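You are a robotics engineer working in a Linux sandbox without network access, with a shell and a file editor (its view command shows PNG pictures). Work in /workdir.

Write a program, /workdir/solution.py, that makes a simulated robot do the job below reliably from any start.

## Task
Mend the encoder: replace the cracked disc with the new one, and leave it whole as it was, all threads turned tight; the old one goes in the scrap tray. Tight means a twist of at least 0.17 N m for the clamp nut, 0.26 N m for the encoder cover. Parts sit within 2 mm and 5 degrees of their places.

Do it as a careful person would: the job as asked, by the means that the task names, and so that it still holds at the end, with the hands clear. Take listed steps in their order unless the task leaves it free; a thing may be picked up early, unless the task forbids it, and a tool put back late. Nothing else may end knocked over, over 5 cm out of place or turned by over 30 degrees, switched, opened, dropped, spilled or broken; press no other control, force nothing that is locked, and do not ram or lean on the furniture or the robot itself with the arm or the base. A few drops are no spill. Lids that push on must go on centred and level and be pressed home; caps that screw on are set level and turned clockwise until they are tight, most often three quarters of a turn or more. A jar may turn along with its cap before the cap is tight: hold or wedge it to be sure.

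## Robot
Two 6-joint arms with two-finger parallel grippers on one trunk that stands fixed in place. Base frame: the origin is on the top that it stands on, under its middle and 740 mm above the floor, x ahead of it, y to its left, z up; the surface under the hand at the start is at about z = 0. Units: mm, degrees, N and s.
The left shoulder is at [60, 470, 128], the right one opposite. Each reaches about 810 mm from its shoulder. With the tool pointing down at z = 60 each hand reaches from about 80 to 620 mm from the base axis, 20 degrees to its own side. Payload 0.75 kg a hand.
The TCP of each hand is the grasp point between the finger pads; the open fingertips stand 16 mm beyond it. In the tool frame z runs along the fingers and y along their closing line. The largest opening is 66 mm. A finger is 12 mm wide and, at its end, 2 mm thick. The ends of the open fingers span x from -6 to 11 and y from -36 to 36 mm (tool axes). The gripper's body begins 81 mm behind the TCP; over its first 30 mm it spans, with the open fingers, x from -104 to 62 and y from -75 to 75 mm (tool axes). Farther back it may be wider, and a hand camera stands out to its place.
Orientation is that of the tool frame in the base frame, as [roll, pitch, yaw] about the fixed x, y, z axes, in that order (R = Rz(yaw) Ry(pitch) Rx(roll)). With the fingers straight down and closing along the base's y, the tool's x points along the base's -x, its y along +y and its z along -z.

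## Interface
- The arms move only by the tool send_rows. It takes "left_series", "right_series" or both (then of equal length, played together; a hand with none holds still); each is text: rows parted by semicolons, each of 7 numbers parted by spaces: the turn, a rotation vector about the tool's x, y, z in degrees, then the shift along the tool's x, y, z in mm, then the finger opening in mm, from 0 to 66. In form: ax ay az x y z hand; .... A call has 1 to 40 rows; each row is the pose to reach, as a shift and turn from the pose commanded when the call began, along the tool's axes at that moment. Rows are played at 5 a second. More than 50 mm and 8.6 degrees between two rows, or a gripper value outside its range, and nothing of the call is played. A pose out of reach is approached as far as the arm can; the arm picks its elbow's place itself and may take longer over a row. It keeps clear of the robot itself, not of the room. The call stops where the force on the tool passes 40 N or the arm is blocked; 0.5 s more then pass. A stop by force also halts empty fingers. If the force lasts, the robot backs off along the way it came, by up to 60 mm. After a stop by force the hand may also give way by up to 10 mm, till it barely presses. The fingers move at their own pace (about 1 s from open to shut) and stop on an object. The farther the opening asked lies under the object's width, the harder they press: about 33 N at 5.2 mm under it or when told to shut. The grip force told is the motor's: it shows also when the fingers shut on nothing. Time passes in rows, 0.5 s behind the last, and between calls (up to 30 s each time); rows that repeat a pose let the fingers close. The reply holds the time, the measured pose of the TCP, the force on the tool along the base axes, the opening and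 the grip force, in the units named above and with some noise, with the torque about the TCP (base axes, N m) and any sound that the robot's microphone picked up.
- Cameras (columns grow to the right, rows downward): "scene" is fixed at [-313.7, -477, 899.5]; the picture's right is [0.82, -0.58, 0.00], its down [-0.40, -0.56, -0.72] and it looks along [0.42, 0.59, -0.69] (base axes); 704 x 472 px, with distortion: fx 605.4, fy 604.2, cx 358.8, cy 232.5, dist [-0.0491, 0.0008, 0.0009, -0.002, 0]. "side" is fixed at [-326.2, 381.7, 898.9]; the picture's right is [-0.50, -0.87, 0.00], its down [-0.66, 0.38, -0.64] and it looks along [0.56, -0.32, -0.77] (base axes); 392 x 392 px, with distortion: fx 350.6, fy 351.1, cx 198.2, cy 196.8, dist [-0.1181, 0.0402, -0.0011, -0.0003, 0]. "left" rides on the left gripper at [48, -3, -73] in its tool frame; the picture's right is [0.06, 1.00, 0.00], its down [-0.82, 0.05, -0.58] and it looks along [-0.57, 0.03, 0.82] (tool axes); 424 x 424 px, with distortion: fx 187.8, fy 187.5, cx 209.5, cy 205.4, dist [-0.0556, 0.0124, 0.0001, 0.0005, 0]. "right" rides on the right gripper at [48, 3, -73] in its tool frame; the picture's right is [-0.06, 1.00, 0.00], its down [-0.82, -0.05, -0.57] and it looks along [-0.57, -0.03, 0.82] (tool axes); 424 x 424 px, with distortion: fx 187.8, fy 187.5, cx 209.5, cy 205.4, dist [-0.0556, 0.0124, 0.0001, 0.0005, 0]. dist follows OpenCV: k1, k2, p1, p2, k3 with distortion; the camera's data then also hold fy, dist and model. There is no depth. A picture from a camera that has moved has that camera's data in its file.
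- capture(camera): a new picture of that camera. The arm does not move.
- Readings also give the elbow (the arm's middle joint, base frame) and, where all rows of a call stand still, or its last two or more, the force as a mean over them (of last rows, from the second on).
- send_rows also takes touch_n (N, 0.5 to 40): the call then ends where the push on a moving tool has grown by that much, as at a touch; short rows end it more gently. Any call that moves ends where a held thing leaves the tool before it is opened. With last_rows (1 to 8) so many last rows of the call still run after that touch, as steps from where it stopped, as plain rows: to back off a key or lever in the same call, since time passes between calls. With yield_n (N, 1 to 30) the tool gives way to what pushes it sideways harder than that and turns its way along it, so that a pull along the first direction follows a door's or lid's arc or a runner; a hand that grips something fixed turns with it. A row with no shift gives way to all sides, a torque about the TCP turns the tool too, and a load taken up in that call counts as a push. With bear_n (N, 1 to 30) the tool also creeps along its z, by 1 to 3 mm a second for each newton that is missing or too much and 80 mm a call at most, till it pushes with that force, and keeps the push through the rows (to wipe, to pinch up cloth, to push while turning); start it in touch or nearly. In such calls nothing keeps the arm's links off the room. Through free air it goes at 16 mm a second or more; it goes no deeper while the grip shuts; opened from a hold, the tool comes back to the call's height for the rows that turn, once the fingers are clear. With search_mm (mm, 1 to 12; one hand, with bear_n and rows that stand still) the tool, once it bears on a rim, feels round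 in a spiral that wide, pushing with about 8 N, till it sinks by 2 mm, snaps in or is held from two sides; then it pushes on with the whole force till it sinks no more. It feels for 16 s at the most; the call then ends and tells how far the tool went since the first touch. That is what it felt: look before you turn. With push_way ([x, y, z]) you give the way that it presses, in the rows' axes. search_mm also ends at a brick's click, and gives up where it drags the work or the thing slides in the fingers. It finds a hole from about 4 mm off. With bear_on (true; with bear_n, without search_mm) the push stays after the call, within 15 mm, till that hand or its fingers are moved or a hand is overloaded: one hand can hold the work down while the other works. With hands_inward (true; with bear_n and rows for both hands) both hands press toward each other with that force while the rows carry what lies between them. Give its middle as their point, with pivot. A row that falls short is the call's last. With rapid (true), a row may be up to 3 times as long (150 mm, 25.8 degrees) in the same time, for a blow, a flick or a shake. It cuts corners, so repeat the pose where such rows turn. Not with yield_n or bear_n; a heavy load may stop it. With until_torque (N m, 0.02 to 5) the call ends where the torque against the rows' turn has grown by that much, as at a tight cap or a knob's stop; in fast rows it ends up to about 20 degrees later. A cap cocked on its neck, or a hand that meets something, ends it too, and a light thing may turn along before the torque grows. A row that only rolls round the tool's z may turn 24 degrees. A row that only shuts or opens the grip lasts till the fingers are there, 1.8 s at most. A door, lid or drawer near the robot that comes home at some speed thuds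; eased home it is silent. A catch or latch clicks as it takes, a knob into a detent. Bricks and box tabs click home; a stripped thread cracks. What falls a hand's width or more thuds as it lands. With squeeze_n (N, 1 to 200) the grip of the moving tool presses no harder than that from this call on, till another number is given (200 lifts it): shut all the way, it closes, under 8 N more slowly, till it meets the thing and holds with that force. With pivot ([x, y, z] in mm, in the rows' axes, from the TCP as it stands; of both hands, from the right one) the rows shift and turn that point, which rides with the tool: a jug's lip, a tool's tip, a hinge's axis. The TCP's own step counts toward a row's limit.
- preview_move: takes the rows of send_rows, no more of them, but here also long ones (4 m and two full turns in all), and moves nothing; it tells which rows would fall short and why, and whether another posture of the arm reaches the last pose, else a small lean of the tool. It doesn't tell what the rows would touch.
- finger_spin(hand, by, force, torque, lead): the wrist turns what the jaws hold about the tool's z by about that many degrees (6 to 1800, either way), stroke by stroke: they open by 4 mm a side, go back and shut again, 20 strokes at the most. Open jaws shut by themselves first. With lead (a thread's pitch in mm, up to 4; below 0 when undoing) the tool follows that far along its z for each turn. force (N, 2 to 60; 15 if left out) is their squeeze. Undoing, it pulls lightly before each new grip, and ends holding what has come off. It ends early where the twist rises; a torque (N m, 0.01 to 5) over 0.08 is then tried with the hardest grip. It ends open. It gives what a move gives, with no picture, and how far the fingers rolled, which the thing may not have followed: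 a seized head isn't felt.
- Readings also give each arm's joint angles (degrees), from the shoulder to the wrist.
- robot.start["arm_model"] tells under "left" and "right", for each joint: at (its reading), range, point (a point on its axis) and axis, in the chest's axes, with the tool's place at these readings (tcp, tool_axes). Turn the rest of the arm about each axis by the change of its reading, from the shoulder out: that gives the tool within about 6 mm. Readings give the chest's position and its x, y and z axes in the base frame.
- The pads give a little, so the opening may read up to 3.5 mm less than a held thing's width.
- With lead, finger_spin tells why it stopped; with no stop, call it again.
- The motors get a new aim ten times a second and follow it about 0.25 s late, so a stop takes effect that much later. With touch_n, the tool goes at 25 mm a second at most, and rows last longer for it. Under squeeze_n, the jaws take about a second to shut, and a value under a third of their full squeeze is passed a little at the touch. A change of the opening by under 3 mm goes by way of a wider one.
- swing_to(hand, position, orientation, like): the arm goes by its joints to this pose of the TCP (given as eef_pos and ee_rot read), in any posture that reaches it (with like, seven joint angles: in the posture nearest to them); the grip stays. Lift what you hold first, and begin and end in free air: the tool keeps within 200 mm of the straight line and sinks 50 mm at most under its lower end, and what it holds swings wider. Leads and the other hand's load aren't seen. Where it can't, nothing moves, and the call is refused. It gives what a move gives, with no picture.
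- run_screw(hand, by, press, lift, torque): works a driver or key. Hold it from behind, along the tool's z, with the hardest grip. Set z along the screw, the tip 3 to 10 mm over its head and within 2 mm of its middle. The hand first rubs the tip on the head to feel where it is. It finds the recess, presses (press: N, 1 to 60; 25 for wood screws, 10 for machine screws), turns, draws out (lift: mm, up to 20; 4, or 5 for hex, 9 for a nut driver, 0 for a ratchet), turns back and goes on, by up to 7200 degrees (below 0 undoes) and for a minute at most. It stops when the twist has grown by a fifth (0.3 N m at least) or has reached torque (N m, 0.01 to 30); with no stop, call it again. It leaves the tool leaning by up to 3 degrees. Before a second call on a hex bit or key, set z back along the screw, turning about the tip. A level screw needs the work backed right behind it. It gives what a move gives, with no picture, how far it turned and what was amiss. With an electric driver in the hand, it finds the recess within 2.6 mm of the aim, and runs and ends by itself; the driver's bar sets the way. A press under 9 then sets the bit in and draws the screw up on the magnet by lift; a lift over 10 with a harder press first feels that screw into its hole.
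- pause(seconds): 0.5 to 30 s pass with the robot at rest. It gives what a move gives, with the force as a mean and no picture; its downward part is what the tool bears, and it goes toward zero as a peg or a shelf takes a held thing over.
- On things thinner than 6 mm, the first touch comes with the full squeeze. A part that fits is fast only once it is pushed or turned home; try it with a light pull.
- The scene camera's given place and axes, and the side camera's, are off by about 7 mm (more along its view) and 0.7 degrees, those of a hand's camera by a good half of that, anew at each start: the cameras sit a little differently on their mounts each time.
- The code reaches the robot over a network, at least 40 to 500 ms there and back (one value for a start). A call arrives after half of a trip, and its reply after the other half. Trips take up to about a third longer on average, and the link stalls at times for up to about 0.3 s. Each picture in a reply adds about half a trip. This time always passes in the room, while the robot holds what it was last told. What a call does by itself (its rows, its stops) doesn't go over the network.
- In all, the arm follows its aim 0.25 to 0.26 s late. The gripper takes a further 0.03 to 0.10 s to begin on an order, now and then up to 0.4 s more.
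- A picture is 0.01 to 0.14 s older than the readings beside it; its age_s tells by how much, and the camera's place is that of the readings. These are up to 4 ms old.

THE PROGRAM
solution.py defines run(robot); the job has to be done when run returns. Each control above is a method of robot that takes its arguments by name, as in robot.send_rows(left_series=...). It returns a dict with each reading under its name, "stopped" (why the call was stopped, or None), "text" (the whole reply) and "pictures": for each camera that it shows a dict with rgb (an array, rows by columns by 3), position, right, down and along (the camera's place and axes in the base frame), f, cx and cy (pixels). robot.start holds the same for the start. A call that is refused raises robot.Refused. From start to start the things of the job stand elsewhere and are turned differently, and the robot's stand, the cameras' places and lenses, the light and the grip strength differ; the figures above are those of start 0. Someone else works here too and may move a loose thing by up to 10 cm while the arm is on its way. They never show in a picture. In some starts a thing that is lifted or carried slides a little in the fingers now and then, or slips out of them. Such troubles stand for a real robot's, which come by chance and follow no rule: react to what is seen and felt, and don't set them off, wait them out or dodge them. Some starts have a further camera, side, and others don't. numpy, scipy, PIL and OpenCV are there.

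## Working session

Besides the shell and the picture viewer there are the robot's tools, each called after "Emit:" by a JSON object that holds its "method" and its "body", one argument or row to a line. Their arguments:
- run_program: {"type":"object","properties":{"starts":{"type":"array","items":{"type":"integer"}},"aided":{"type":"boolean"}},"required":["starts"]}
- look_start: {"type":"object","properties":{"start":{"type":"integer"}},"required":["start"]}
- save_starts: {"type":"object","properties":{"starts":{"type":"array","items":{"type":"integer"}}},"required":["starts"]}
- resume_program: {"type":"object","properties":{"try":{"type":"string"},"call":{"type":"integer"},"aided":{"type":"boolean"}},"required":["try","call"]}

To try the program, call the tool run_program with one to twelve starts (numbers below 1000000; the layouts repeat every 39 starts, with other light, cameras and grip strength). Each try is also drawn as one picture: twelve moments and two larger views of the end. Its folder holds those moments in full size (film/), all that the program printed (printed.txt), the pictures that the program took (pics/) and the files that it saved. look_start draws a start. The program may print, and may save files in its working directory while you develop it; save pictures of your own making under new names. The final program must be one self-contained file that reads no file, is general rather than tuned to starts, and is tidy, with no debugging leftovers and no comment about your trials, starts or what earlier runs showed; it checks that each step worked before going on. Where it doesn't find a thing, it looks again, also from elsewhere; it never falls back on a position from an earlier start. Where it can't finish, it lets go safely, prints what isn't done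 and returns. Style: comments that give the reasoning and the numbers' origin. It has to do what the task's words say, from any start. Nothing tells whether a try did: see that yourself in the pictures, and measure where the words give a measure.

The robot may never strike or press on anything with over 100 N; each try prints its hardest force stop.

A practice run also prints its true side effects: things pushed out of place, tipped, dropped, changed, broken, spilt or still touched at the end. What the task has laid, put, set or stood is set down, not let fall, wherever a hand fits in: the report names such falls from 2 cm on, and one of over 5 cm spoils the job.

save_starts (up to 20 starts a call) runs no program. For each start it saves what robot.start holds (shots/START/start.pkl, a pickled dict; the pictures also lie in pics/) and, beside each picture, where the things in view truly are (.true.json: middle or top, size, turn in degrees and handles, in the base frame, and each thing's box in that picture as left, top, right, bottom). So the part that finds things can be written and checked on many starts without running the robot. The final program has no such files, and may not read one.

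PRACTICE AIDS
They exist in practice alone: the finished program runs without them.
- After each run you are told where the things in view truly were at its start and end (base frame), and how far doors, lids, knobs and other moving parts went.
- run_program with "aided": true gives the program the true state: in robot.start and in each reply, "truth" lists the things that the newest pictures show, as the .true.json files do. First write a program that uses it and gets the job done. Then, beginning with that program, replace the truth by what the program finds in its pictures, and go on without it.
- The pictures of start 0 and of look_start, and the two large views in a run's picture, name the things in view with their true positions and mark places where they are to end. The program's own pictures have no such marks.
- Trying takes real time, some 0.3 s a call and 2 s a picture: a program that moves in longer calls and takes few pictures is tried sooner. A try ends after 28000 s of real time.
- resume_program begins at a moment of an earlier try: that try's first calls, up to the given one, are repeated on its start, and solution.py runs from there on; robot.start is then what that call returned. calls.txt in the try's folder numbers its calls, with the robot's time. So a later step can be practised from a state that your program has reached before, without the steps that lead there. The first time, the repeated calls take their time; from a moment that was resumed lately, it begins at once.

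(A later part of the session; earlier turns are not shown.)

Emit:
{"method": "run_program", "body": {
  "starts": [300,301,302,303,304,305,306,307,308,309,310,311]
}}

```text
start 300: the program ran to its end; ended at 616 s after 395 calls; force stops 0; side effects: none; picture: runs/054_start300/film.png
truly, at the start (base frame, mm): new disc middle [178.0, 253.0, 8.0], turned -159.0 degrees; encoder cover middle [125.0, 140.0, 82.0], turned -90.0 degrees; encoder scrap top [165.0, -90.0, 4.0], turned -90.0 degrees; leaflet middle [424.0, -680.0, 133.0], turned -90.0 degrees; card tray left back ear middle [184.0, -558.0, 2.0], turned to 0.0 degrees (shut 90.0, open 0.0); leaflet middle [354.0, 74.0, 133.0], turned -90.0 degrees; disc carrier middle [95.0, 340.0, 11.0], turned -90.0 degrees; card tray left outer wall middle [95.0, -552.0, 2.0], turned to 0.0 degrees (shut 90.0, open 0.0); card tray back wall middle [186.0, -680.0, 2.0], turned to 0.0 degrees (shut 90.0, open 0.0); red impeller middle [270.0, -770.0, 23.0], turned -90.0 degrees; card tray middle [95.0, -680.0, 2.0], turned -90.0 degrees; card tray left front ear middle [6.0, -558.0, 2.0], turned to 0.0 degrees (shut 90.0, open 0.0)
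truly, at the end (base frame, mm): new disc middle [125.0, 140.0, 76.0], turned -179.0 degrees; encoder cover middle [125.0, 140.0, 82.0], turned 28.0 degrees; cracked disc middle [162.0, -84.0, 12.0], turned -89.0 degrees; encoder scrap top [165.0, -90.0, 4.0], turned -90.0 degrees; disc carrier middle [95.0, 340.0, 11.0], turned -90.0 degrees; leaflet middle [424.0, -680.0, 133.0], turned -90.0 degrees; card tray left back ear middle [184.0, -558.0, 2.0], turned to 0.0 degrees (shut 90.0, open 0.0); leaflet middle [354.0, 74.0, 133.0], turned -90.0 degrees; card tray left outer wall middle [95.0, -552.0, 2.0], turned to 0.0 degrees (shut 90.0, open 0.0); card tray back wall middle [186.0, -680.0, 2.0], turned to 0.0 degrees (shut 90.0, open 0.0); red impeller middle [270.0, -770.0, 23.0], turned -90.0 degrees; card tray middle [95.0, -680.0, 2.0], turned -90.0 degrees; card tray left front ear middle [6.0, -558.0, 2.0], turned to 0.0 degrees (shut 90.0, open 0.0)
truly, parts that move: card tray left back ear turns from 90 (shut) to 0 (open) degrees: 0 at the start, 0 to 0 on the way, 0 at the end; card tray left outer wall turns from 90 (shut) to 0 (open) degrees: 0 at the start, 0 to 0 on the way, 0 at the end; card tray back wall turns from 90 (shut) to 0 (open) degrees: 0 at the start, 0 to 0 on the way, 0 at the end; card tray left front ear turns from 90 (shut) to 0 (open) degrees: 0 at the start, 0 to 0 on the way, 0 at the end
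The clamp nut is turned to 0.22 N m.
The cover is turned to 0.42 N m.
Done.
calls 395 pics 81 time 615.7 cpu 24

start 301: the program ran to its end; ended at 728 s after 425 calls; force stops 0; side effects: none; picture: runs/054_start301/film.png
truly, at the start (base frame, mm): new disc middle [145.0, 46.0, 8.0], turned -30.0 degrees; encoder cover middle [175.0, 140.0, 82.0], turned -90.0 degrees; encoder scrap top [215.0, -90.0, 4.0], turned -90.0 degrees; scrap tray middle [215.0, -90.0, 12.0], turned -90.0 degrees; leaflet middle [429.0, 151.0, 133.0], turned -78.0 degrees; disc carrier middle [145.0, 340.0, 11.0], turned -90.0 degrees
truly, at the end (base frame, mm): new disc middle [175.0, 140.0, 76.0], turned -23.0 degrees; encoder cover middle [175.0, 140.0, 82.0], turned -14.0 degrees; cracked disc middle [216.0, -76.0, 12.0], turned -90.0 degrees; encoder scrap top [215.0, -90.0, 4.0], turned -90.0 degrees; disc carrier middle [145.0, 340.0, 11.0], turned -90.0 degrees; card tray left inner wall middle [145.0, -488.0, 2.0], turned to 0.0 degrees (shut 90.0, open 0.0); card tray left wall top middle [145.0, -520.0, 2.0], turned to 0.0 degrees (shut 90.0, open 0.0); card tray left back ear middle [234.0, -558.0, 2.0], turned to 0.0 degrees (shut 90.0, open 0.0); blue impeller middle [50.0, -320.0, 23.0], turned -79.0 degrees; card tray left outer wall middle [145.0, -552.0, 2.0], turned to 0.0 degrees (shut 90.0, open 0.0); leaflet middle [429.0, 151.0, 133.0], turned -78.0 degrees; card tray left front ear middle [56.0, -558.0, 2.0], turned to 0.0 degrees (shut 90.0, open 0.0); scrap tray middle [215.0, -90.0, 12.0], turned -90.0 degrees; card tray back wall middle [236.0, -680.0, 2.0], turned to 0.0 degrees (shut 90.0, open 0.0); card tray middle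 [145.0, -680.0, 2.0], turned -90.0 degrees; leaflet middle [474.0, -680.0, 133.0], turned -90.0 degrees
truly, parts that move: card tray left inner wall turns from 90 (shut) to 0 (open) degrees: 0 at the start, 0 to 0 on the way, 0 at the end; card tray left back ear turns from 90 (shut) to 0 (open) degrees: 0 at the start, 0 to 0 on the way, 0 at the end; card tray left outer wall turns from 90 (shut) to 0 (open) degrees: 0 at the start, 0 to 0 on the way, 0 at the end; card tray back wall turns from 90 (shut) to 0 (open) degrees: 0 at the start, 0 to 0 on the way, 0 at the end; card tray left wall top turns from 90 (shut) to 0 (open) degrees: 0 at the start, 0 to 0 on the way, 0 at the end; card tray left front ear turns from 90 (shut) to 0 (open) degrees: 0 at the start, 0 to 0 on the way, 0 at the end
The clamp nut is turned to 0.30 N m.
Mishap: the cover is no longer where it was.
The cover is turned to 0.47 N m.
Done.
calls 425 pics 88 time 727.5 cpu 35

start 302: the program ran to its end; ended at 690 s after 381 calls; force stops 0; side effects: none; picture: runs/054_start302/film.png
truly, at the start (base frame, mm): new disc middle [11.0, 138.0, 8.0], turned 29.0 degrees; encoder cover middle [175.0, 140.0, 82.0], turned -90.0 degrees; encoder scrap top [215.0, -90.0, 4.0], turned -90.0 degrees; leaflet middle [434.0, 275.0, 133.0], turned -84.0 degrees; card tray left back ear middle [234.0, -558.0, 2.0], turned to 0.0 degrees (shut 90.0, open 0.0); card tray left inner wall middle [145.0, -488.0, 2.0], turned to 0.0 degrees (shut 90.0, open 0.0); card tray left wall top middle [145.0, -520.0, 2.0], turned to 0.0 degrees (shut 90.0, open 0.0); leaflet middle [474.0, -680.0, 133.0], turned -90.0 degrees; card tray left outer wall middle [145.0, -552.0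, 2.0], turned to 0.0 degrees (shut 90.0, open 0.0); card tray back wall middle [236.0, -680.0, 2.0], turned to 0.0 degrees (shut 90.0, open 0.0); card tray middle [145.0, -680.0, 2.0], turned -90.0 degrees; disc carrier middle [21.0, 207.0, 11.0], turned -107.0 degrees; blue impeller middle [50.0, -320.0, 23.0], turned -79.0 degrees; red impeller middle [320.0, -770.0, 23.0], turned -90.0 degrees
truly, at the end (base frame, mm): new disc middle [175.0, 140.0, 76.0], turned 14.0 degrees; encoder cover middle [175.0, 140.0, 82.0], turned 25.0 degrees; cracked disc middle [213.0, -76.0, 12.0], turned -93.0 degrees; encoder scrap top [215.0, -90.0, 4.0], turned -90.0 degrees; leaflet middle [434.0, 275.0, 133.0], turned -84.0 degrees; card tray left back ear middle [234.0, -558.0, 2.0], turned to 0.0 degrees (shut 90.0, open 0.0); card tray left inner wall middle [145.0, -488.0, 2.0], turned to 0.0 degrees (shut 90.0, open 0.0); card tray left wall top middle [145.0, -520.0, 2.0], turned to 0.0 degrees (shut 90.0, open 0.0); leaflet middle [474.0, -680.0, 133.0], turned -90.0 degrees; disc carrier middle [21.0, 207.0, 11.0], turned -107.0 degrees; card tray left outer wall middle [145.0, -552.0, 2.0], turned to 0.0 degrees (shut 90.0, open 0.0); card tray back wall middle [236.0, -680.0, 2.0], turned to 0.0 degrees (shut 90.0, open 0.0); card tray middle [145.0, -680.0, 2.0], turned -90.0 degrees; blue impeller middle [50.0, -320.0, 23.0], turned -79.0 degrees; red impeller middle [320.0, -770.0, 23.0], turned -90.0 degrees
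truly, parts that move: card tray left back ear turns from 90 (shut) to 0 (open) degrees: 0 at the start, 0 to 0 on the way, 0 at the end; card tray left inner wall turns from 90 (shut) to 0 (open) degrees: 0 at the start, 0 to 0 on the way, 0 at the end; card tray left wall top turns from 90 (shut) to 0 (open) degrees: 0 at the start, 0 to 0 on the way, 0 at the end; card tray left outer wall turns from 90 (shut) to 0 (open) degrees: 0 at the start, 0 to 0 on the way, 0 at the end; card tray back wall turns from 90 (shut) to 0 (open) degrees: 0 at the start, 0 to 0 on the way, 0 at the end
The clamp nut is turned to 0.24 N m.
The cover is turned to 0.44 N m.
Done.
calls 381 pics 79 time 690.2 cpu 24

start 303: the program ran to its end; ended at 706 s after 416 calls; force stops 0; side effects: none; picture: runs/054_start303/film.png
truly, at the start (base frame, mm): new disc middle [133.0, 244.0, 8.0], turned -52.0 degrees; encoder cover middle [175.0, 140.0, 82.0], turned -90.0 degrees; encoder scrap top [215.0, -90.0, 4.0], turned -90.0 degrees; leaflet middle [383.0, 230.0, 133.0], turned -91.0 degrees; disc carrier middle [207.0, 288.0, 11.0], turned -111.0 degrees; card tray left back ear middle [234.0, -558.0, 2.0], turned to 0.0 degrees (shut 90.0, open 0.0); card tray left inner wall middle [145.0, -488.0, 2.0], turned to 0.0 degrees (shut 90.0, open 0.0); leaflet middle [474.0, -680.0, 133.0], turned -90.0 degrees; card tray left wall top middle [145.0, -520.0, 2.0], turned to 0.0 degrees (shut 90.0, open 0.0); card tray left outer wall middle [145.0, -552.0, 2.0], turned to 0.0 degrees (shut 90.0, open 0.0); card tray back wall middle [236.0, -680.0, 2.0], turned to 0.0 degrees (shut 90.0, open 0.0); card tray middle [145.0, -680.0, 2.0], turned -90.0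 degrees; blue impeller middle [50.0, -320.0, 23.0], turned -79.0 degrees; red impeller middle [320.0, -770.0, 23.0], turned -90.0 degrees
truly, at the end (base frame, mm): new disc middle [175.0, 140.0, 76.0], turned -88.0 degrees; encoder cover middle [175.0, 140.0, 82.0], turned 22.0 degrees; cracked disc middle [214.0, -75.0, 12.0], turned -85.0 degrees; encoder scrap top [215.0, -90.0, 4.0], turned -90.0 degrees; disc carrier middle [207.0, 288.0, 11.0], turned -111.0 degrees; leaflet middle [383.0, 230.0, 133.0], turned -91.0 degrees; card tray left back ear middle [234.0, -558.0, 2.0], turned to 0.0 degrees (shut 90.0, open 0.0); card tray left inner wall middle [145.0, -488.0, 2.0], turned to 0.0 degrees (shut 90.0, open 0.0); leaflet middle [474.0, -680.0, 133.0], turned -90.0 degrees; card tray left wall top middle [145.0, -520.0, 2.0], turned to 0.0 degrees (shut 90.0, open 0.0); card tray left outer wall middle [145.0, -552.0, 2.0], turned to 0.0 degrees (shut 90.0, open 0.0); card tray back wall middle [236.0, -680.0, 2.0], turned to 0.0 degrees (shut 90.0, open 0.0); card tray middle [145.0, -680.0, 2.0], turned -90.0 degrees; blue impeller middle [50.0, -320.0, 23.0], turned -79.0 degrees; red impeller middle [320.0, -770.0, 23.0], turned -90.0 degrees
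truly, parts that move: card tray left back ear turns from 90 (shut) to 0 (open) degrees: 0 at the start, 0 to 0 on the way, 0 at the end; card tray left inner wall turns from 90 (shut) to 0 (open) degrees: 0 at the start, 0 to 0 on the way, 0 at the end; card tray left wall top turns from 90 (shut) to 0 (open) degrees: 0 at the start, 0 to 0 on the way, 0 at the end; card tray left outer wall turns from 90 (shut) to 0 (open) degrees: 0 at the start, 0 to 0 on the way, 0 at the end; card tray back wall turns from 90 (shut) to 0 (open) degrees: 0 at the start, 0 to 0 on the way, 0 at the end
The clamp nut is turned to 0.26 N m.
The cover is turned to 0.54 N m.
Done.
calls 416 pics 84 time 705.6 cpu 24

start 304: the program ran to its end; ended at 673 s after 385 calls; force stops 0; side effects: none; picture: runs/054_start304/film.png
truly, at the start (base frame, mm): new disc middle [217.0, 50.0, 12.0], turned 61.0 degrees; encoder cover middle [175.0, 140.0, 82.0], turned -90.0 degrees; encoder scrap top [215.0, -90.0, 4.0], turned -90.0 degrees; leaflet middle [416.0, 20.0, 133.0], turned -96.0 degrees; scrap tray middle [215.0, -90.0, 12.0], turned -90.0 degrees; disc carrier middle [145.0, 340.0, 11.0], turned -90.0 degrees
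truly, at the end (base frame, mm): new disc middle [175.0, 140.0, 76.0], turned 77.0 degrees; encoder cover middle [175.0, 140.0, 82.0], turned 22.0 degrees; cracked disc middle [212.0, -74.0, 12.0], turned -91.0 degrees; encoder scrap top [215.0, -90.0, 4.0], turned -90.0 degrees; disc carrier middle [145.0, 340.0, 11.0], turned -90.0 degrees; card tray left inner wall middle [145.0, -488.0, 2.0], turned to 0.0 degrees (shut 90.0, open 0.0); card tray left wall top middle [145.0, -520.0, 2.0], turned to 0.0 degrees (shut 90.0, open 0.0); blue impeller middle [50.0, -320.0, 23.0], turned -79.0 degrees; card tray left back ear middle [234.0, -558.0, 2.0], turned to 0.0 degrees (shut 90.0, open 0.0); card tray left outer wall middle [145.0, -552.0, 2.0], turned to 0.0 degrees (shut 90.0, open 0.0); card tray left front ear middle [56.0, -558.0, 2.0], turned to 0.0 degrees (shut 90.0, open 0.0); scrap tray middle [215.0, -90.0, 12.0], turned -90.0 degrees; card tray back wall middle [236.0, -680.0, 2.0], turned to 0.0 degrees (shut 90.0, open 0.0); card tray middle [145.0, -680.0, 2.0], turned -90.0 degrees; leaflet middle [474.0, -680.0, 133.0], turned -90.0 degrees; leaflet middle [416.0, 20.0, 133.0], turned -96.0 degrees
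truly, parts that move: card tray left inner wall turns from 90 (shut) to 0 (open) degrees: 0 at the start, 0 to 0 on the way, 0 at the end; card tray left wall top turns from 90 (shut) to 0 (open) degrees: 0 at the start, 0 to 0 on the way, 0 at the end; card tray left back ear turns from 90 (shut) to 0 (open) degrees: 0 at the start, 0 to 0 on the way, 0 at the end; card tray left outer wall turns from 90 (shut) to 0 (open) degrees: 0 at the start, 0 to 0 on the way, 0 at the end; card tray back wall turns from 90 (shut) to 0 (open) degrees: 0 at the start, 0 to 0 on the way, 0 at the end; card tray left front ear turns from 90 (shut) to 0 (open) degrees: 0 at the start, 0 to 0 on the way, 0 at the end
The clamp nut is turned to 0.26 N m.
The cover is turned to 0.49 N m.
Done.
calls 385 pics 84 time 673.0 cpu 26

start 305: the program ran to its end; ended at 680 s after 422 calls; force stops 0; side effects: none; picture: runs/054_start305/film.png
truly, at the start (base frame, mm): new disc middle [117.0, 305.0, 8.0], turned 166.0 degrees; encoder cover middle [125.0, 140.0, 82.0], turned -90.0 degrees; encoder scrap top [165.0, -90.0, 4.0], turned -90.0 degrees; leaflet middle [424.0, -680.0, 133.0], turned -90.0 degrees; leaflet middle [393.0, 152.0, 133.0], turned -93.0 degrees; card tray left back ear middle [184.0, -558.0, 2.0], turned to 0.0 degrees (shut 90.0, open 0.0); disc carrier middle [180.0, 341.0, 11.0], turned -118.0 degrees; card tray left outer wall middle [95.0, -552.0, 2.0], turned to 0.0 degrees (shut 90.0, open 0.0); card tray back wall middle [186.0, -680.0, 2.0], turned to 0.0 degrees (shut 90.0, open 0.0); red impeller middle [270.0, -770.0, 23.0], turned -90.0 degrees; card tray middle [95.0, -680.0, 2.0], turned -90.0 degrees; card tray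 left front ear middle [6.0, -558.0, 2.0], turned to 0.0 degrees (shut 90.0, open 0.0)
truly, at the end (base frame, mm): new disc middle [125.0, 140.0, 76.0], turned 157.0 degrees; encoder cover middle [125.0, 140.0, 82.0], turned -54.0 degrees; cracked disc middle [166.0, -80.0, 12.0], turned -90.0 degrees; encoder scrap top [165.0, -90.0, 4.0], turned -90.0 degrees; disc carrier middle [180.0, 341.0, 11.0], turned -118.0 degrees; leaflet middle [424.0, -680.0, 133.0], turned -90.0 degrees; leaflet middle [393.0, 152.0, 133.0], turned -93.0 degrees; card tray left back ear middle [184.0, -558.0, 2.0], turned to 0.0 degrees (shut 90.0, open 0.0); card tray left outer wall middle [95.0, -552.0, 2.0], turned to 0.0 degrees (shut 90.0, open 0.0); card tray back wall middle [186.0, -680.0, 2.0], turned to 0.0 degrees (shut 90.0, open 0.0); red impeller middle [270.0, -770.0, 23.0], turned -90.0 degrees; card tray middle [95.0, -680.0, 2.0], turned -90.0 degrees; card tray left front ear middle [6.0, -558.0, 2.0], turned to 0.0 degrees (shut 90.0, open 0.0)
truly, parts that move: card tray left back ear turns from 90 (shut) to 0 (open) degrees: 0 at the start, 0 to 0 on the way, 0 at the end; card tray left outer wall turns from 90 (shut) to 0 (open) degrees: 0 at the start, 0 to 0 on the way, 0 at the end; card tray back wall turns from 90 (shut) to 0 (open) degrees: 0 at the start, 0 to 0 on the way, 0 at the end; card tray left front ear turns from 90 (shut) to 0 (open) degrees: 0 at the start, 0 to 0 on the way, 0 at the end
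Mishap: the cover slipped out of the fingers.
Mishap: the cover slipped out of the fingers.
The clamp nut is turned to 0.26 N m.
The cover is turned to 0.44 N m.
Done.
calls 422 pics 87 time 679.5 cpu 24

start 306: the program ran to its end; ended at 759 s after 408 calls; force stops 0; side effects: none; picture: runs/054_start306/film.png
truly, at the start (base frame, mm): new disc middle [157.0, 57.0, 13.0], turned 55.0 degrees; encoder cover middle [175.0, 140.0, 82.0], turned -90.0 degrees; encoder scrap top [215.0, -90.0, 4.0], turned -90.0 degrees; leaflet middle [456.0, 186.0, 133.0], turned -93.0 degrees; scrap tray middle [215.0, -90.0, 12.0], turned -90.0 degrees; disc carrier middle [145.0, 340.0, 11.0], turned -90.0 degrees; blue impeller middle [50.0, -320.0, 23.0], turned -79.0 degrees
truly, at the end (base frame, mm): new disc middle [175.0, 140.0, 76.0], turned 72.0 degrees; encoder cover middle [175.0, 140.0, 82.0], turned 29.0 degrees; cracked disc middle [209.0, -80.0, 12.0], turned -92.0 degrees; encoder scrap top [215.0, -90.0, 4.0], turned -90.0 degrees; disc carrier middle [145.0, 340.0, 11.0], turned -90.0 degrees; card tray left inner wall middle [145.0, -488.0, 2.0], turned to 0.0 degrees (shut 90.0, open 0.0); card tray left wall top middle [145.0, -520.0, 2.0], turned to 0.0 degrees (shut 90.0, open 0.0); blue impeller middle [50.0, -320.0, 23.0], turned -79.0 degrees; card tray left back ear middle [234.0, -558.0, 2.0], turned to 0.0 degrees (shut 90.0, open 0.0); card tray left outer wall middle [145.0, -552.0, 2.0], turned to 0.0 degrees (shut 90.0, open 0.0); leaflet middle [456.0, 186.0, 133.0], turned -93.0 degrees; card tray left front ear middle [56.0, -558.0, 2.0], turned to 0.0 degrees (shut 90.0, open 0.0); scrap tray middle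 [215.0, -90.0, 12.0], turned -90.0 degrees; card tray back wall middle [236.0, -680.0, 2.0], turned to 0.0 degrees (shut 90.0, open 0.0); card tray middle [145.0, -680.0, 2.0], turned -90.0 degrees; leaflet middle [474.0, -680.0, 133.0], turned -90.0 degrees
truly, parts that move: card tray left inner wall turns from 90 (shut) to 0 (open) degrees: 0 at the start, 0 to 0 on the way, 0 at the end; card tray left back ear turns from 90 (shut) to 0 (open) degrees: 0 at the start, 0 to 0 on the way, 0 at the end; card tray left outer wall turns from 90 (shut) to 0 (open) degrees: 0 at the start, 0 to 0 on the way, 0 at the end; card tray back wall turns from 90 (shut) to 0 (open) degrees: 0 at the start, 0 to 0 on the way, 0 at the end; card tray left wall top turns from 90 (shut) to 0 (open) degrees: 0 at the start, 0 to 0 on the way, 0 at the end; card tray left front ear turns from 90 (shut) to 0 (open) degrees: 0 at the start, 0 to 0 on the way, 0 at the end
The clamp nut is turned to 0.27 N m.
Mishap: the cover has slid in the fingers.
The cover is turned to 0.45 N m.
Done.
calls 408 pics 90 time 758.6 cpu 27

start 307: the program ran to its end; ended at 670 s after 384 calls; force stops 0; side effects: none; picture: runs/054_start307/film.png
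truly, at the start (base frame, mm): new disc middle [181.0, 391.0, 8.0], turned -8.0 degrees; encoder cover middle [125.0, 140.0, 82.0], turned -90.0 degrees; encoder scrap top [165.0, -90.0, 4.0], turned -90.0 degrees; leaflet middle [390.0, 184.0, 133.0], turned -81.0 degrees; leaflet middle [424.0, -680.0, 133.0], turned -90.0 degrees; card tray left back ear middle [184.0, -558.0, 2.0], turned to 0.0 degrees (shut 90.0, open 0.0); card tray left outer wall middle [95.0, -552.0, 2.0], turned to 0.0 degrees (shut 90.0, open 0.0); card tray back wall middle [186.0, -680.0, 2.0], turned to 0.0 degrees (shut 90.0, open 0.0); disc carrier middle [95.0, 340.0, 11.0], turned -90.0 degrees; red impeller middle [270.0, -770.0, 23.0], turned -90.0 degrees; card tray middle [95.0, -680.0, 2.0], turned -90.0 degrees; card tray left front ear middle [6.0, -558.0, 2.0], turned to 0.0 degrees (shut 90.0, open 0.0)
truly, at the end (base frame, mm): new disc middle [125.0, 140.0, 76.0], turned -55.0 degrees; encoder cover middle [125.0, 140.0, 82.0], turned 32.0 degrees; cracked disc middle [167.0, -81.0, 12.0], turned -90.0 degrees; encoder scrap top [165.0, -90.0, 4.0], turned -90.0 degrees; disc carrier middle [95.0, 340.0, 11.0], turned -90.0 degrees; leaflet middle [390.0, 184.0, 133.0], turned -81.0 degrees; leaflet middle [424.0, -680.0, 133.0], turned -90.0 degrees; card tray left back ear middle [184.0, -558.0, 2.0], turned to 0.0 degrees (shut 90.0, open 0.0); card tray left outer wall middle [95.0, -552.0, 2.0], turned to 0.0 degrees (shut 90.0, open 0.0); card tray back wall middle [186.0, -680.0, 2.0], turned to 0.0 degrees (shut 90.0, open 0.0); red impeller middle [270.0, -770.0, 23.0], turned -90.0 degrees; card tray middle [95.0, -680.0, 2.0], turned -90.0 degrees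; card tray left front ear middle [6.0, -558.0, 2.0], turned to 0.0 degrees (shut 90.0, open 0.0)
truly, parts that move: card tray left back ear turns from 90 (shut) to 0 (open) degrees: 0 at the start, 0 to 0 on the way, 0 at the end; card tray left outer wall turns from 90 (shut) to 0 (open) degrees: 0 at the start, 0 to 0 on the way, 0 at the end; card tray back wall turns from 90 (shut) to 0 (open) degrees: 0 at the start, 0 to 0 on the way, 0 at the end; card tray left front ear turns from 90 (shut) to 0 (open) degrees: 0 at the start, 0 to 0 on the way, 0 at the end
The clamp nut is turned to 0.26 N m.
The cover is turned to 0.52 N m.
Done.
calls 384 pics 80 time 669.9 cpu 23

start 308: the program ran to its end; ended at 647 s after 376 calls; force stops 0; side effects: none; picture: runs/054_start308/film.png
truly, at the start (base frame, mm): new disc middle [260.0, 88.0, 13.0], turned 140.0 degrees; encoder cover middle [175.0, 140.0, 82.0], turned -90.0 degrees; encoder scrap top [215.0, -90.0, 4.0], turned -90.0 degrees; leaflet middle [443.0, 226.0, 133.0], turned -88.0 degrees; scrap tray middle [215.0, -90.0, 12.0], turned -90.0 degrees; disc carrier middle [145.0, 340.0, 11.0], turned -90.0 degrees
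truly, at the end (base frame, mm): new disc middle [175.0, 140.0, 76.0], turned 144.0 degrees; encoder cover middle [175.0, 140.0, 82.0], turned 22.0 degrees; cracked disc middle [214.0, -83.0, 12.0], turned -92.0 degrees; encoder scrap top [215.0, -90.0, 4.0], turned -90.0 degrees; disc carrier middle [145.0, 340.0, 11.0], turned -90.0 degrees; card tray left inner wall middle [145.0, -488.0, 2.0], turned to 0.0 degrees (shut 90.0, open 0.0); card tray left wall top middle [145.0, -520.0, 2.0], turned to 0.0 degrees (shut 90.0, open 0.0); blue impeller middle [50.0, -320.0, 23.0], turned -79.0 degrees; leaflet middle [443.0, 226.0, 133.0], turned -88.0 degrees; card tray left back ear middle [234.0, -558.0, 2.0], turned to 0.0 degrees (shut 90.0, open 0.0); card tray left outer wall middle [145.0, -552.0, 2.0], turned to 0.0 degrees (shut 90.0, open 0.0); card tray left front ear middle [56.0, -558.0, 2.0], turned to 0.0 degrees (shut 90.0, open 0.0); scrap tray middle [215.0, -90.0, 12.0], turned -90.0 degrees; card tray back wall middle [236.0, -680.0, 2.0], turned to 0.0 degrees (shut 90.0, open 0.0); card tray middle [145.0, -680.0, 2.0], turned -90.0 degrees; leaflet middle [474.0, -680.0, 133.0], turned -90.0 degrees
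truly, parts that move: card tray left inner wall turns from 90 (shut) to 0 (open) degrees: 0 at the start, 0 to 0 on the way, 0 at the end; card tray left back ear turns from 90 (shut) to 0 (open) degrees: 0 at the start, 0 to 0 on the way, 0 at the end; card tray left outer wall turns from 90 (shut) to 0 (open) degrees: 0 at the start, 0 to 0 on the way, 0 at the end; card tray left front ear turns from 90 (shut) to 0 (open) degrees: 0 at the start, 0 to 0 on the way, 0 at the end; card tray back wall turns from 90 (shut) to 0 (open) degrees: 0 at the start, 0 to 0 on the way, 0 at the end; card tray left wall top turns from 90 (shut) to 0 (open) degrees: 0 at the start, 0 to 0 on the way, 0 at the end
Mishap: the new disc is no longer where it was.
The clamp nut is turned to 0.27 N m.
The cover is turned to 0.51 N m.
Done.
calls 376 pics 80 time 647.3 cpu 24

start 309: the program ran to its end; ended at 705 s after 413 calls; force stops 0; side effects: none; picture: runs/054_start309/film.png
truly, at the start (base frame, mm): new disc middle [70.0, 215.0, 8.0], turned 147.0 degrees; encoder cover middle [175.0, 140.0, 82.0], turned -90.0 degrees; encoder scrap top [215.0, -90.0, 4.0], turned -90.0 degrees; card tray left back ear middle [234.0, -558.0, 2.0], turned to 0.0 degrees (shut 90.0, open 0.0); card tray left inner wall middle [145.0, -488.0, 2.0], turned to 0.0 degrees (shut 90.0, open 0.0); leaflet middle [474.0, -680.0, 133.0], turned -90.0 degrees; card tray left wall top middle [145.0, -520.0, 2.0], turned to 0.0 degrees (shut 90.0, open 0.0); card tray left outer wall middle [145.0, -552.0, 2.0], turned to 0.0 degrees (shut 90.0, open 0.0); disc carrier middle [145.0, 340.0, 11.0], turned -90.0 degrees; card tray back wall middle [236.0, -680.0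, 2.0], turned to 0.0 degrees (shut 90.0, open 0.0); card tray middle [145.0, -680.0, 2.0], turned -90.0 degrees; blue impeller middle [50.0, -320.0, 23.0], turned -79.0 degrees; red impeller middle [320.0, -770.0, 23.0], turned -90.0 degrees; leaflet middle [383.0, 89.0, 133.0], turned -90.0 degrees
truly, at the end (base frame, mm): new disc middle [175.0, 140.0, 76.0], turned 147.0 degrees; encoder cover middle [175.0, 140.0, 82.0], turned 29.0 degrees; cracked disc middle [213.0, -72.0, 12.0], turned -91.0 degrees; encoder scrap top [215.0, -90.0, 4.0], turned -90.0 degrees; disc carrier middle [145.0, 340.0, 11.0], turned -90.0 degrees; card tray left back ear middle [234.0, -558.0, 2.0], turned to 0.0 degrees (shut 90.0, open 0.0); card tray left inner wall middle [145.0, -488.0, 2.0], turned to 0.0 degrees (shut 90.0, open 0.0); leaflet middle [474.0, -680.0, 133.0], turned -90.0 degrees; card tray left wall top middle [145.0, -520.0, 2.0], turned to 0.0 degrees (shut 90.0, open 0.0); card tray left outer wall middle [145.0, -552.0, 2.0], turned to 0.0 degrees (shut 90.0, open 0.0); leaflet middle [383.0, 89.0, 133.0], turned -90.0 degrees; card tray back wall middle [236.0, -680.0, 2.0], turned to 0.0 degrees (shut 90.0, open 0.0); card tray middle [145.0, -680.0, 2.0], turned -90.0 degrees; blue impeller middle [50.0, -320.0, 23.0], turned -79.0 degrees; red impeller middle [320.0, -770.0, 23.0], turned -90.0 degrees
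truly, parts that move: card tray left back ear turns from 90 (shut) to 0 (open) degrees: 0 at the start, 0 to 0 on the way, 0 at the end; card tray left inner wall turns from 90 (shut) to 0 (open) degrees: 0 at the start, 0 to 0 on the way, 0 at the end; card tray left wall top turns from 90 (shut) to 0 (open) degrees: 0 at the start, 0 to 0 on the way, 0 at the end; card tray left outer wall turns from 90 (shut) to 0 (open) degrees: 0 at the start, 0 to 0 on the way, 0 at the end; card tray back wall turns from 90 (shut) to 0 (open) degrees: 0 at the start, 0 to 0 on the way, 0 at the end
Mishap: the new disc is no longer where it was.
The clamp nut is turned to 0.24 N m.
The cover is turned to 0.42 N m.
Done.
calls 413 pics 86 time 704.5 cpu 27

start 310: the program ran to its end; ended at 729 s after 382 calls; force stops 0; side effects: none; picture: runs/054_start310/film.png
truly, at the start (base frame, mm): new disc middle [231.0, 348.0, 8.0], turned 4.0 degrees; encoder cover middle [175.0, 140.0, 82.0], turned -90.0 degrees; encoder scrap top [215.0, -90.0, 4.0], turned -90.0 degrees; card tray left back ear middle [234.0, -558.0, 2.0], turned to 0.0 degrees (shut 90.0, open 0.0); card tray left inner wall middle [145.0, -488.0, 2.0], turned to 0.0 degrees (shut 90.0, open 0.0); card tray left wall top middle [145.0, -520.0, 2.0], turned to 0.0 degrees (shut 90.0, open 0.0); leaflet middle [474.0, -680.0, 133.0], turned -90.0 degrees; card tray left outer wall middle [145.0, -552.0, 2.0], turned to 0.0 degrees (shut 90.0, open 0.0); disc carrier middle [145.0, 340.0, 11.0], turned -90.0 degrees; card tray back wall middle [236.0, -680.0, 2.0], turned to 0.0 degrees (shut 90.0, open 0.0); card tray middle [145.0, -680.0, 2.0], turned -90.0 degrees; blue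 impeller middle [50.0, -320.0, 23.0], turned -79.0 degrees; red impeller middle [320.0, -770.0, 23.0], turned -90.0 degrees
truly, at the end (base frame, mm): new disc middle [175.0, 140.0, 76.0], turned -34.0 degrees; encoder cover middle [175.0, 140.0, 82.0], turned 10.0 degrees; cracked disc middle [216.0, -76.0, 12.0], turned -93.0 degrees; encoder scrap top [215.0, -90.0, 4.0], turned -90.0 degrees; disc carrier middle [145.0, 340.0, 11.0], turned -90.0 degrees; card tray left back ear middle [234.0, -558.0, 2.0], turned to 0.0 degrees (shut 90.0, open 0.0); card tray left inner wall middle [145.0, -488.0, 2.0], turned to 0.0 degrees (shut 90.0, open 0.0); card tray left wall top middle [145.0, -520.0, 2.0], turned to 0.0 degrees (shut 90.0, open 0.0); leaflet middle [474.0, -680.0, 133.0], turned -90.0 degrees; card tray left outer wall middle [145.0, -552.0, 2.0], turned to 0.0 degrees (shut 90.0, open 0.0); card tray back wall middle [236.0, -680.0, 2.0], turned to 0.0 degrees (shut 90.0, open 0.0); card tray middle [145.0, -680.0, 2.0], turned -90.0 degrees; blue impeller middle [50.0, -320.0, 23.0], turned -79.0 degrees; red impeller middle [320.0, -770.0, 23.0], turned -90.0 degrees; leaflet middle [449.0, 65.0, 133.0], turned -99.0 degrees
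truly, parts that move: card tray left back ear turns from 90 (shut) to 0 (open) degrees: 0 at the start, 0 to 0 on the way, 0 at the end; card tray left inner wall turns from 90 (shut) to 0 (open) degrees: 0 at the start, 0 to 0 on the way, 0 at the end; card tray left wall top turns from 90 (shut) to 0 (open) degrees: 0 at the start, 0 to 0 on the way, 0 at the end; card tray left outer wall turns from 90 (shut) to 0 (open) degrees: 0 at the start, 0 to 0 on the way, 0 at the end; card tray back wall turns from 90 (shut) to 0 (open) degrees: 0 at the start, 0 to 0 on the way, 0 at the end
The clamp nut is turned to 0.26 N m.
The cover is turned to 0.47 N m.
Done.
calls 382 pics 83 time 728.9 cpu 24

start 311: the program ran to its end; ended at 714 s after 407 calls; force stops 0; side effects: none; picture: runs/054_start311/film.png
truly, at the start (base frame, mm): new disc middle [206.0, 369.0, 13.0], turned 88.0 degrees; encoder cover middle [175.0, 140.0, 82.0], turned -90.0 degrees; encoder scrap top [215.0, -90.0, 4.0], turned -90.0 degrees; leaflet middle [411.0, 263.0, 133.0], turned -101.0 degrees; disc carrier middle [199.0, 308.0, 11.0], turned -84.0 degrees; card tray left back ear middle [234.0, -558.0, 2.0], turned to 0.0 degrees (shut 90.0, open 0.0); card tray left inner wall middle [145.0, -488.0, 2.0], turned to 0.0 degrees (shut 90.0, open 0.0); leaflet middle [474.0, -680.0, 133.0], turned -90.0 degrees; card tray left wall top middle [145.0, -520.0, 2.0], turned to 0.0 degrees (shut 90.0, open 0.0); card tray left outer wall middle [145.0, -552.0, 2.0], turned to 0.0 degrees (shut 90.0, open 0.0); card tray back wall middle [236.0, -680.0, 2.0], turned to 0.0 degrees (shut 90.0, open 0.0); card tray middle [145.0, -680.0, 2.0], turned -90.0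 degrees; blue impeller middle [50.0, -320.0, 23.0], turned -79.0 degrees; red impeller middle [320.0, -770.0, 23.0], turned -90.0 degrees
truly, at the end (base frame, mm): new disc middle [175.0, 140.0, 76.0], turned 102.0 degrees; encoder cover middle [175.0, 140.0, 82.0], turned 28.0 degrees; cracked disc middle [214.0, -76.0, 12.0], turned -92.0 degrees; encoder scrap top [215.0, -90.0, 4.0], turned -90.0 degrees; disc carrier middle [199.0, 308.0, 11.0], turned -84.0 degrees; leaflet middle [411.0, 263.0, 133.0], turned -101.0 degrees; card tray left back ear middle [234.0, -558.0, 2.0], turned to 0.0 degrees (shut 90.0, open 0.0); card tray left inner wall middle [145.0, -488.0, 2.0], turned to 0.0 degrees (shut 90.0, open 0.0); leaflet middle [474.0, -680.0, 133.0], turned -90.0 degrees; card tray left wall top middle [145.0, -520.0, 2.0], turned to 0.0 degrees (shut 90.0, open 0.0); card tray left outer wall middle [145.0, -552.0, 2.0], turned to 0.0 degrees (shut 90.0, open 0.0); card tray back wall middle [236.0, -680.0, 2.0], turned to 0.0 degrees (shut 90.0, open 0.0); card tray middle [145.0, -680.0, 2.0], turned -90.0 degrees; blue impeller middle [50.0, -320.0, 23.0], turned -79.0 degrees; red impeller middle [320.0, -770.0, 23.0], turned -90.0 degrees
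truly, parts that move: card tray left back ear turns from 90 (shut) to 0 (open) degrees: 0 at the start, 0 to 0 on the way, 0 at the end; card tray left inner wall turns from 90 (shut) to 0 (open) degrees: 0 at the start, 0 to 0 on the way, 0 at the end; card tray left wall top turns from 90 (shut) to 0 (open) degrees: 0 at the start, 0 to 0 on the way, 0 at the end; card tray left outer wall turns from 90 (shut) to 0 (open) degrees: 0 at the start, 0 to 0 on the way, 0 at the end; card tray back wall turns from 90 (shut) to 0 (open) degrees: 0 at the start, 0 to 0 on the way, 0 at the end
The clamp nut is turned to 0.26 N m.
The cover is turned to 0.41 N m.
Done.
calls 407 pics 84 time 714.2 cpu 25
```

```bash
cd /workdir; for r in runs/054_*; do echo "$r: $(grep -o -i "sound[^]']*\|heard[^]']*\|crack[^e][^]']*\|thud[^]']*\|click[^]']*" $r/log.txt | sort | uniq -c | tr '\n' ';' | cut -c1-250)"; done; grep -n -B6 -A3 ">>> Mishap" runs/054_start305/log.txt | cut -c1-230
```

```text
runs/054_start300: 
runs/054_start301: 
runs/054_start302: 
runs/054_start303: 
runs/054_start304: 
runs/054_start305: 
runs/054_start306: 
runs/054_start307: 
runs/054_start308: 
runs/054_start309: 
runs/054_start310: 
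runs/054_start311: 
71-c45 t75.7 grip_fitted/close_on/send n3 [0.000 0.000 0.000 0.000 0.000 0.000 0.000]  [119.8, 138.8, 108.1] q6 -149.3 F [0.1, -1.4, -0.1] Mz 0.13 w 47.4 33.0  
72-c46 t79.2 unscrew/roll/send n15 [0 0 -300.000 0 0 -1.250 0.0]  [119.6, 139.0, 109.1] q6 149.7 F [0.6, -1.0, 0.5] Mz -0.05 w 47.4 32.1  
73-c47 t80.6 unscrew/go/send n4 [0.304 0.590 0.076 2.839 -1.060 -9.197 0.000]  [119.3, 140.1, 112.8] q6 150.4 F [0.4, -0.4, -4.6] Mz -0.04 w 47.4 32.4  
74-=== lift cover [ 0.   0.  48.5] (call 47)
75-c48 t82.7 lift/go/send n5 [-0.189 -0.255 0.090 -0.565 1.211 -13.630 0.000]  [119.8, 140.3, 128.6] q6 150.5 F [-0.2, 0.8, -3.6] Mz 0.09 w 47.2 33.2  
76-c49 t85.2 move/go/send n6 [0.087 0.421 0.516 1.273 3.473 -67.212 0.000]  [119.2, 140.8, 197.3] q6 150.7 F [-0.1, 0.1, 0.7] Mz 0.0 w 0.0 23.2 stopped in row 6 (left hand): the held thing left the tool; the commanded pose is now 
77:>>> Mishap: the cover slipped out of the fingers.
78-=== back_off (call 49)
79-c50 t86.5 back_off/open/send n2 [0.000 0.000 0.000 0.000 0.000 0.000 16.000]  [119.3, 140.8, 197.3] q6 150.7 F [0.3, -2.1, 0.3] Mz -0.02 w 15.9 0.0  
80-=== fetch cover (call 50)
--
104-c64 t106.0 grip_fitted/close_on/send n3 [0.000 0.000 0.000 0.000 0.000 0.000 0.000]  [120.1, 137.6, 110.6] q6 -150.4 F [1.5, 0.6, -0.1] Mz 0.1 w 47.1 32.7  
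105-c65 t109.6 unscrew/roll/send n15 [0 0 -300.000 0 0 -1.250 0.0]  [119.0, 137.4, 111.0] q6 148.7 F [1.7, -0.3, -0.3] Mz 0.0 w 47.1 32.4  
106-c66 t111.0 unscrew/go/send n4 [-0.002 0.045 0.057 -0.101 0.518 -5.935 0.000]  [117.8, 138.3, 114.2] q6 149.1 F [1.3, -0.3, -4.9] Mz -0.09 w 47.1 32.4  
107-=== lift cover [ 0.   0.  48.5] (call 66)
108-c67 t112.6 lift/go/send n5 [-0.039 0.020 0.018 0.391 0.653 -13.312 0.000]  [117.7, 138.0, 127.2] q6 149.4 F [-0.4, -0.4, -3.7] Mz -0.07 w 47.1 33.1  
109-c68 t114.7 move/go/send n6 [-0.093 0.124 0.078 2.083 2.998 -66.546 0.000]  [117.7, 138.3, 195.5] q6 150.2 F [0.7, -1.1, 0.0] Mz -0.02 w 0.0 17.1 stopped in row 6 (left hand): the held thing left the tool; the commanded pose is
110:>>> Mishap: the cover slipped out of the fingers.
111-=== back_off (call 68)
112-c69 t115.9 back_off/open/send n2 [0.000 0.000 0.000 0.000 0.000 0.000 16.000]  [117.9, 138.4, 195.4] q6 150.2 F [0.0, -0.9, 1.4] Mz -0.04 w 15.9 0.0  
113-=== fetch cover (call 69)
```

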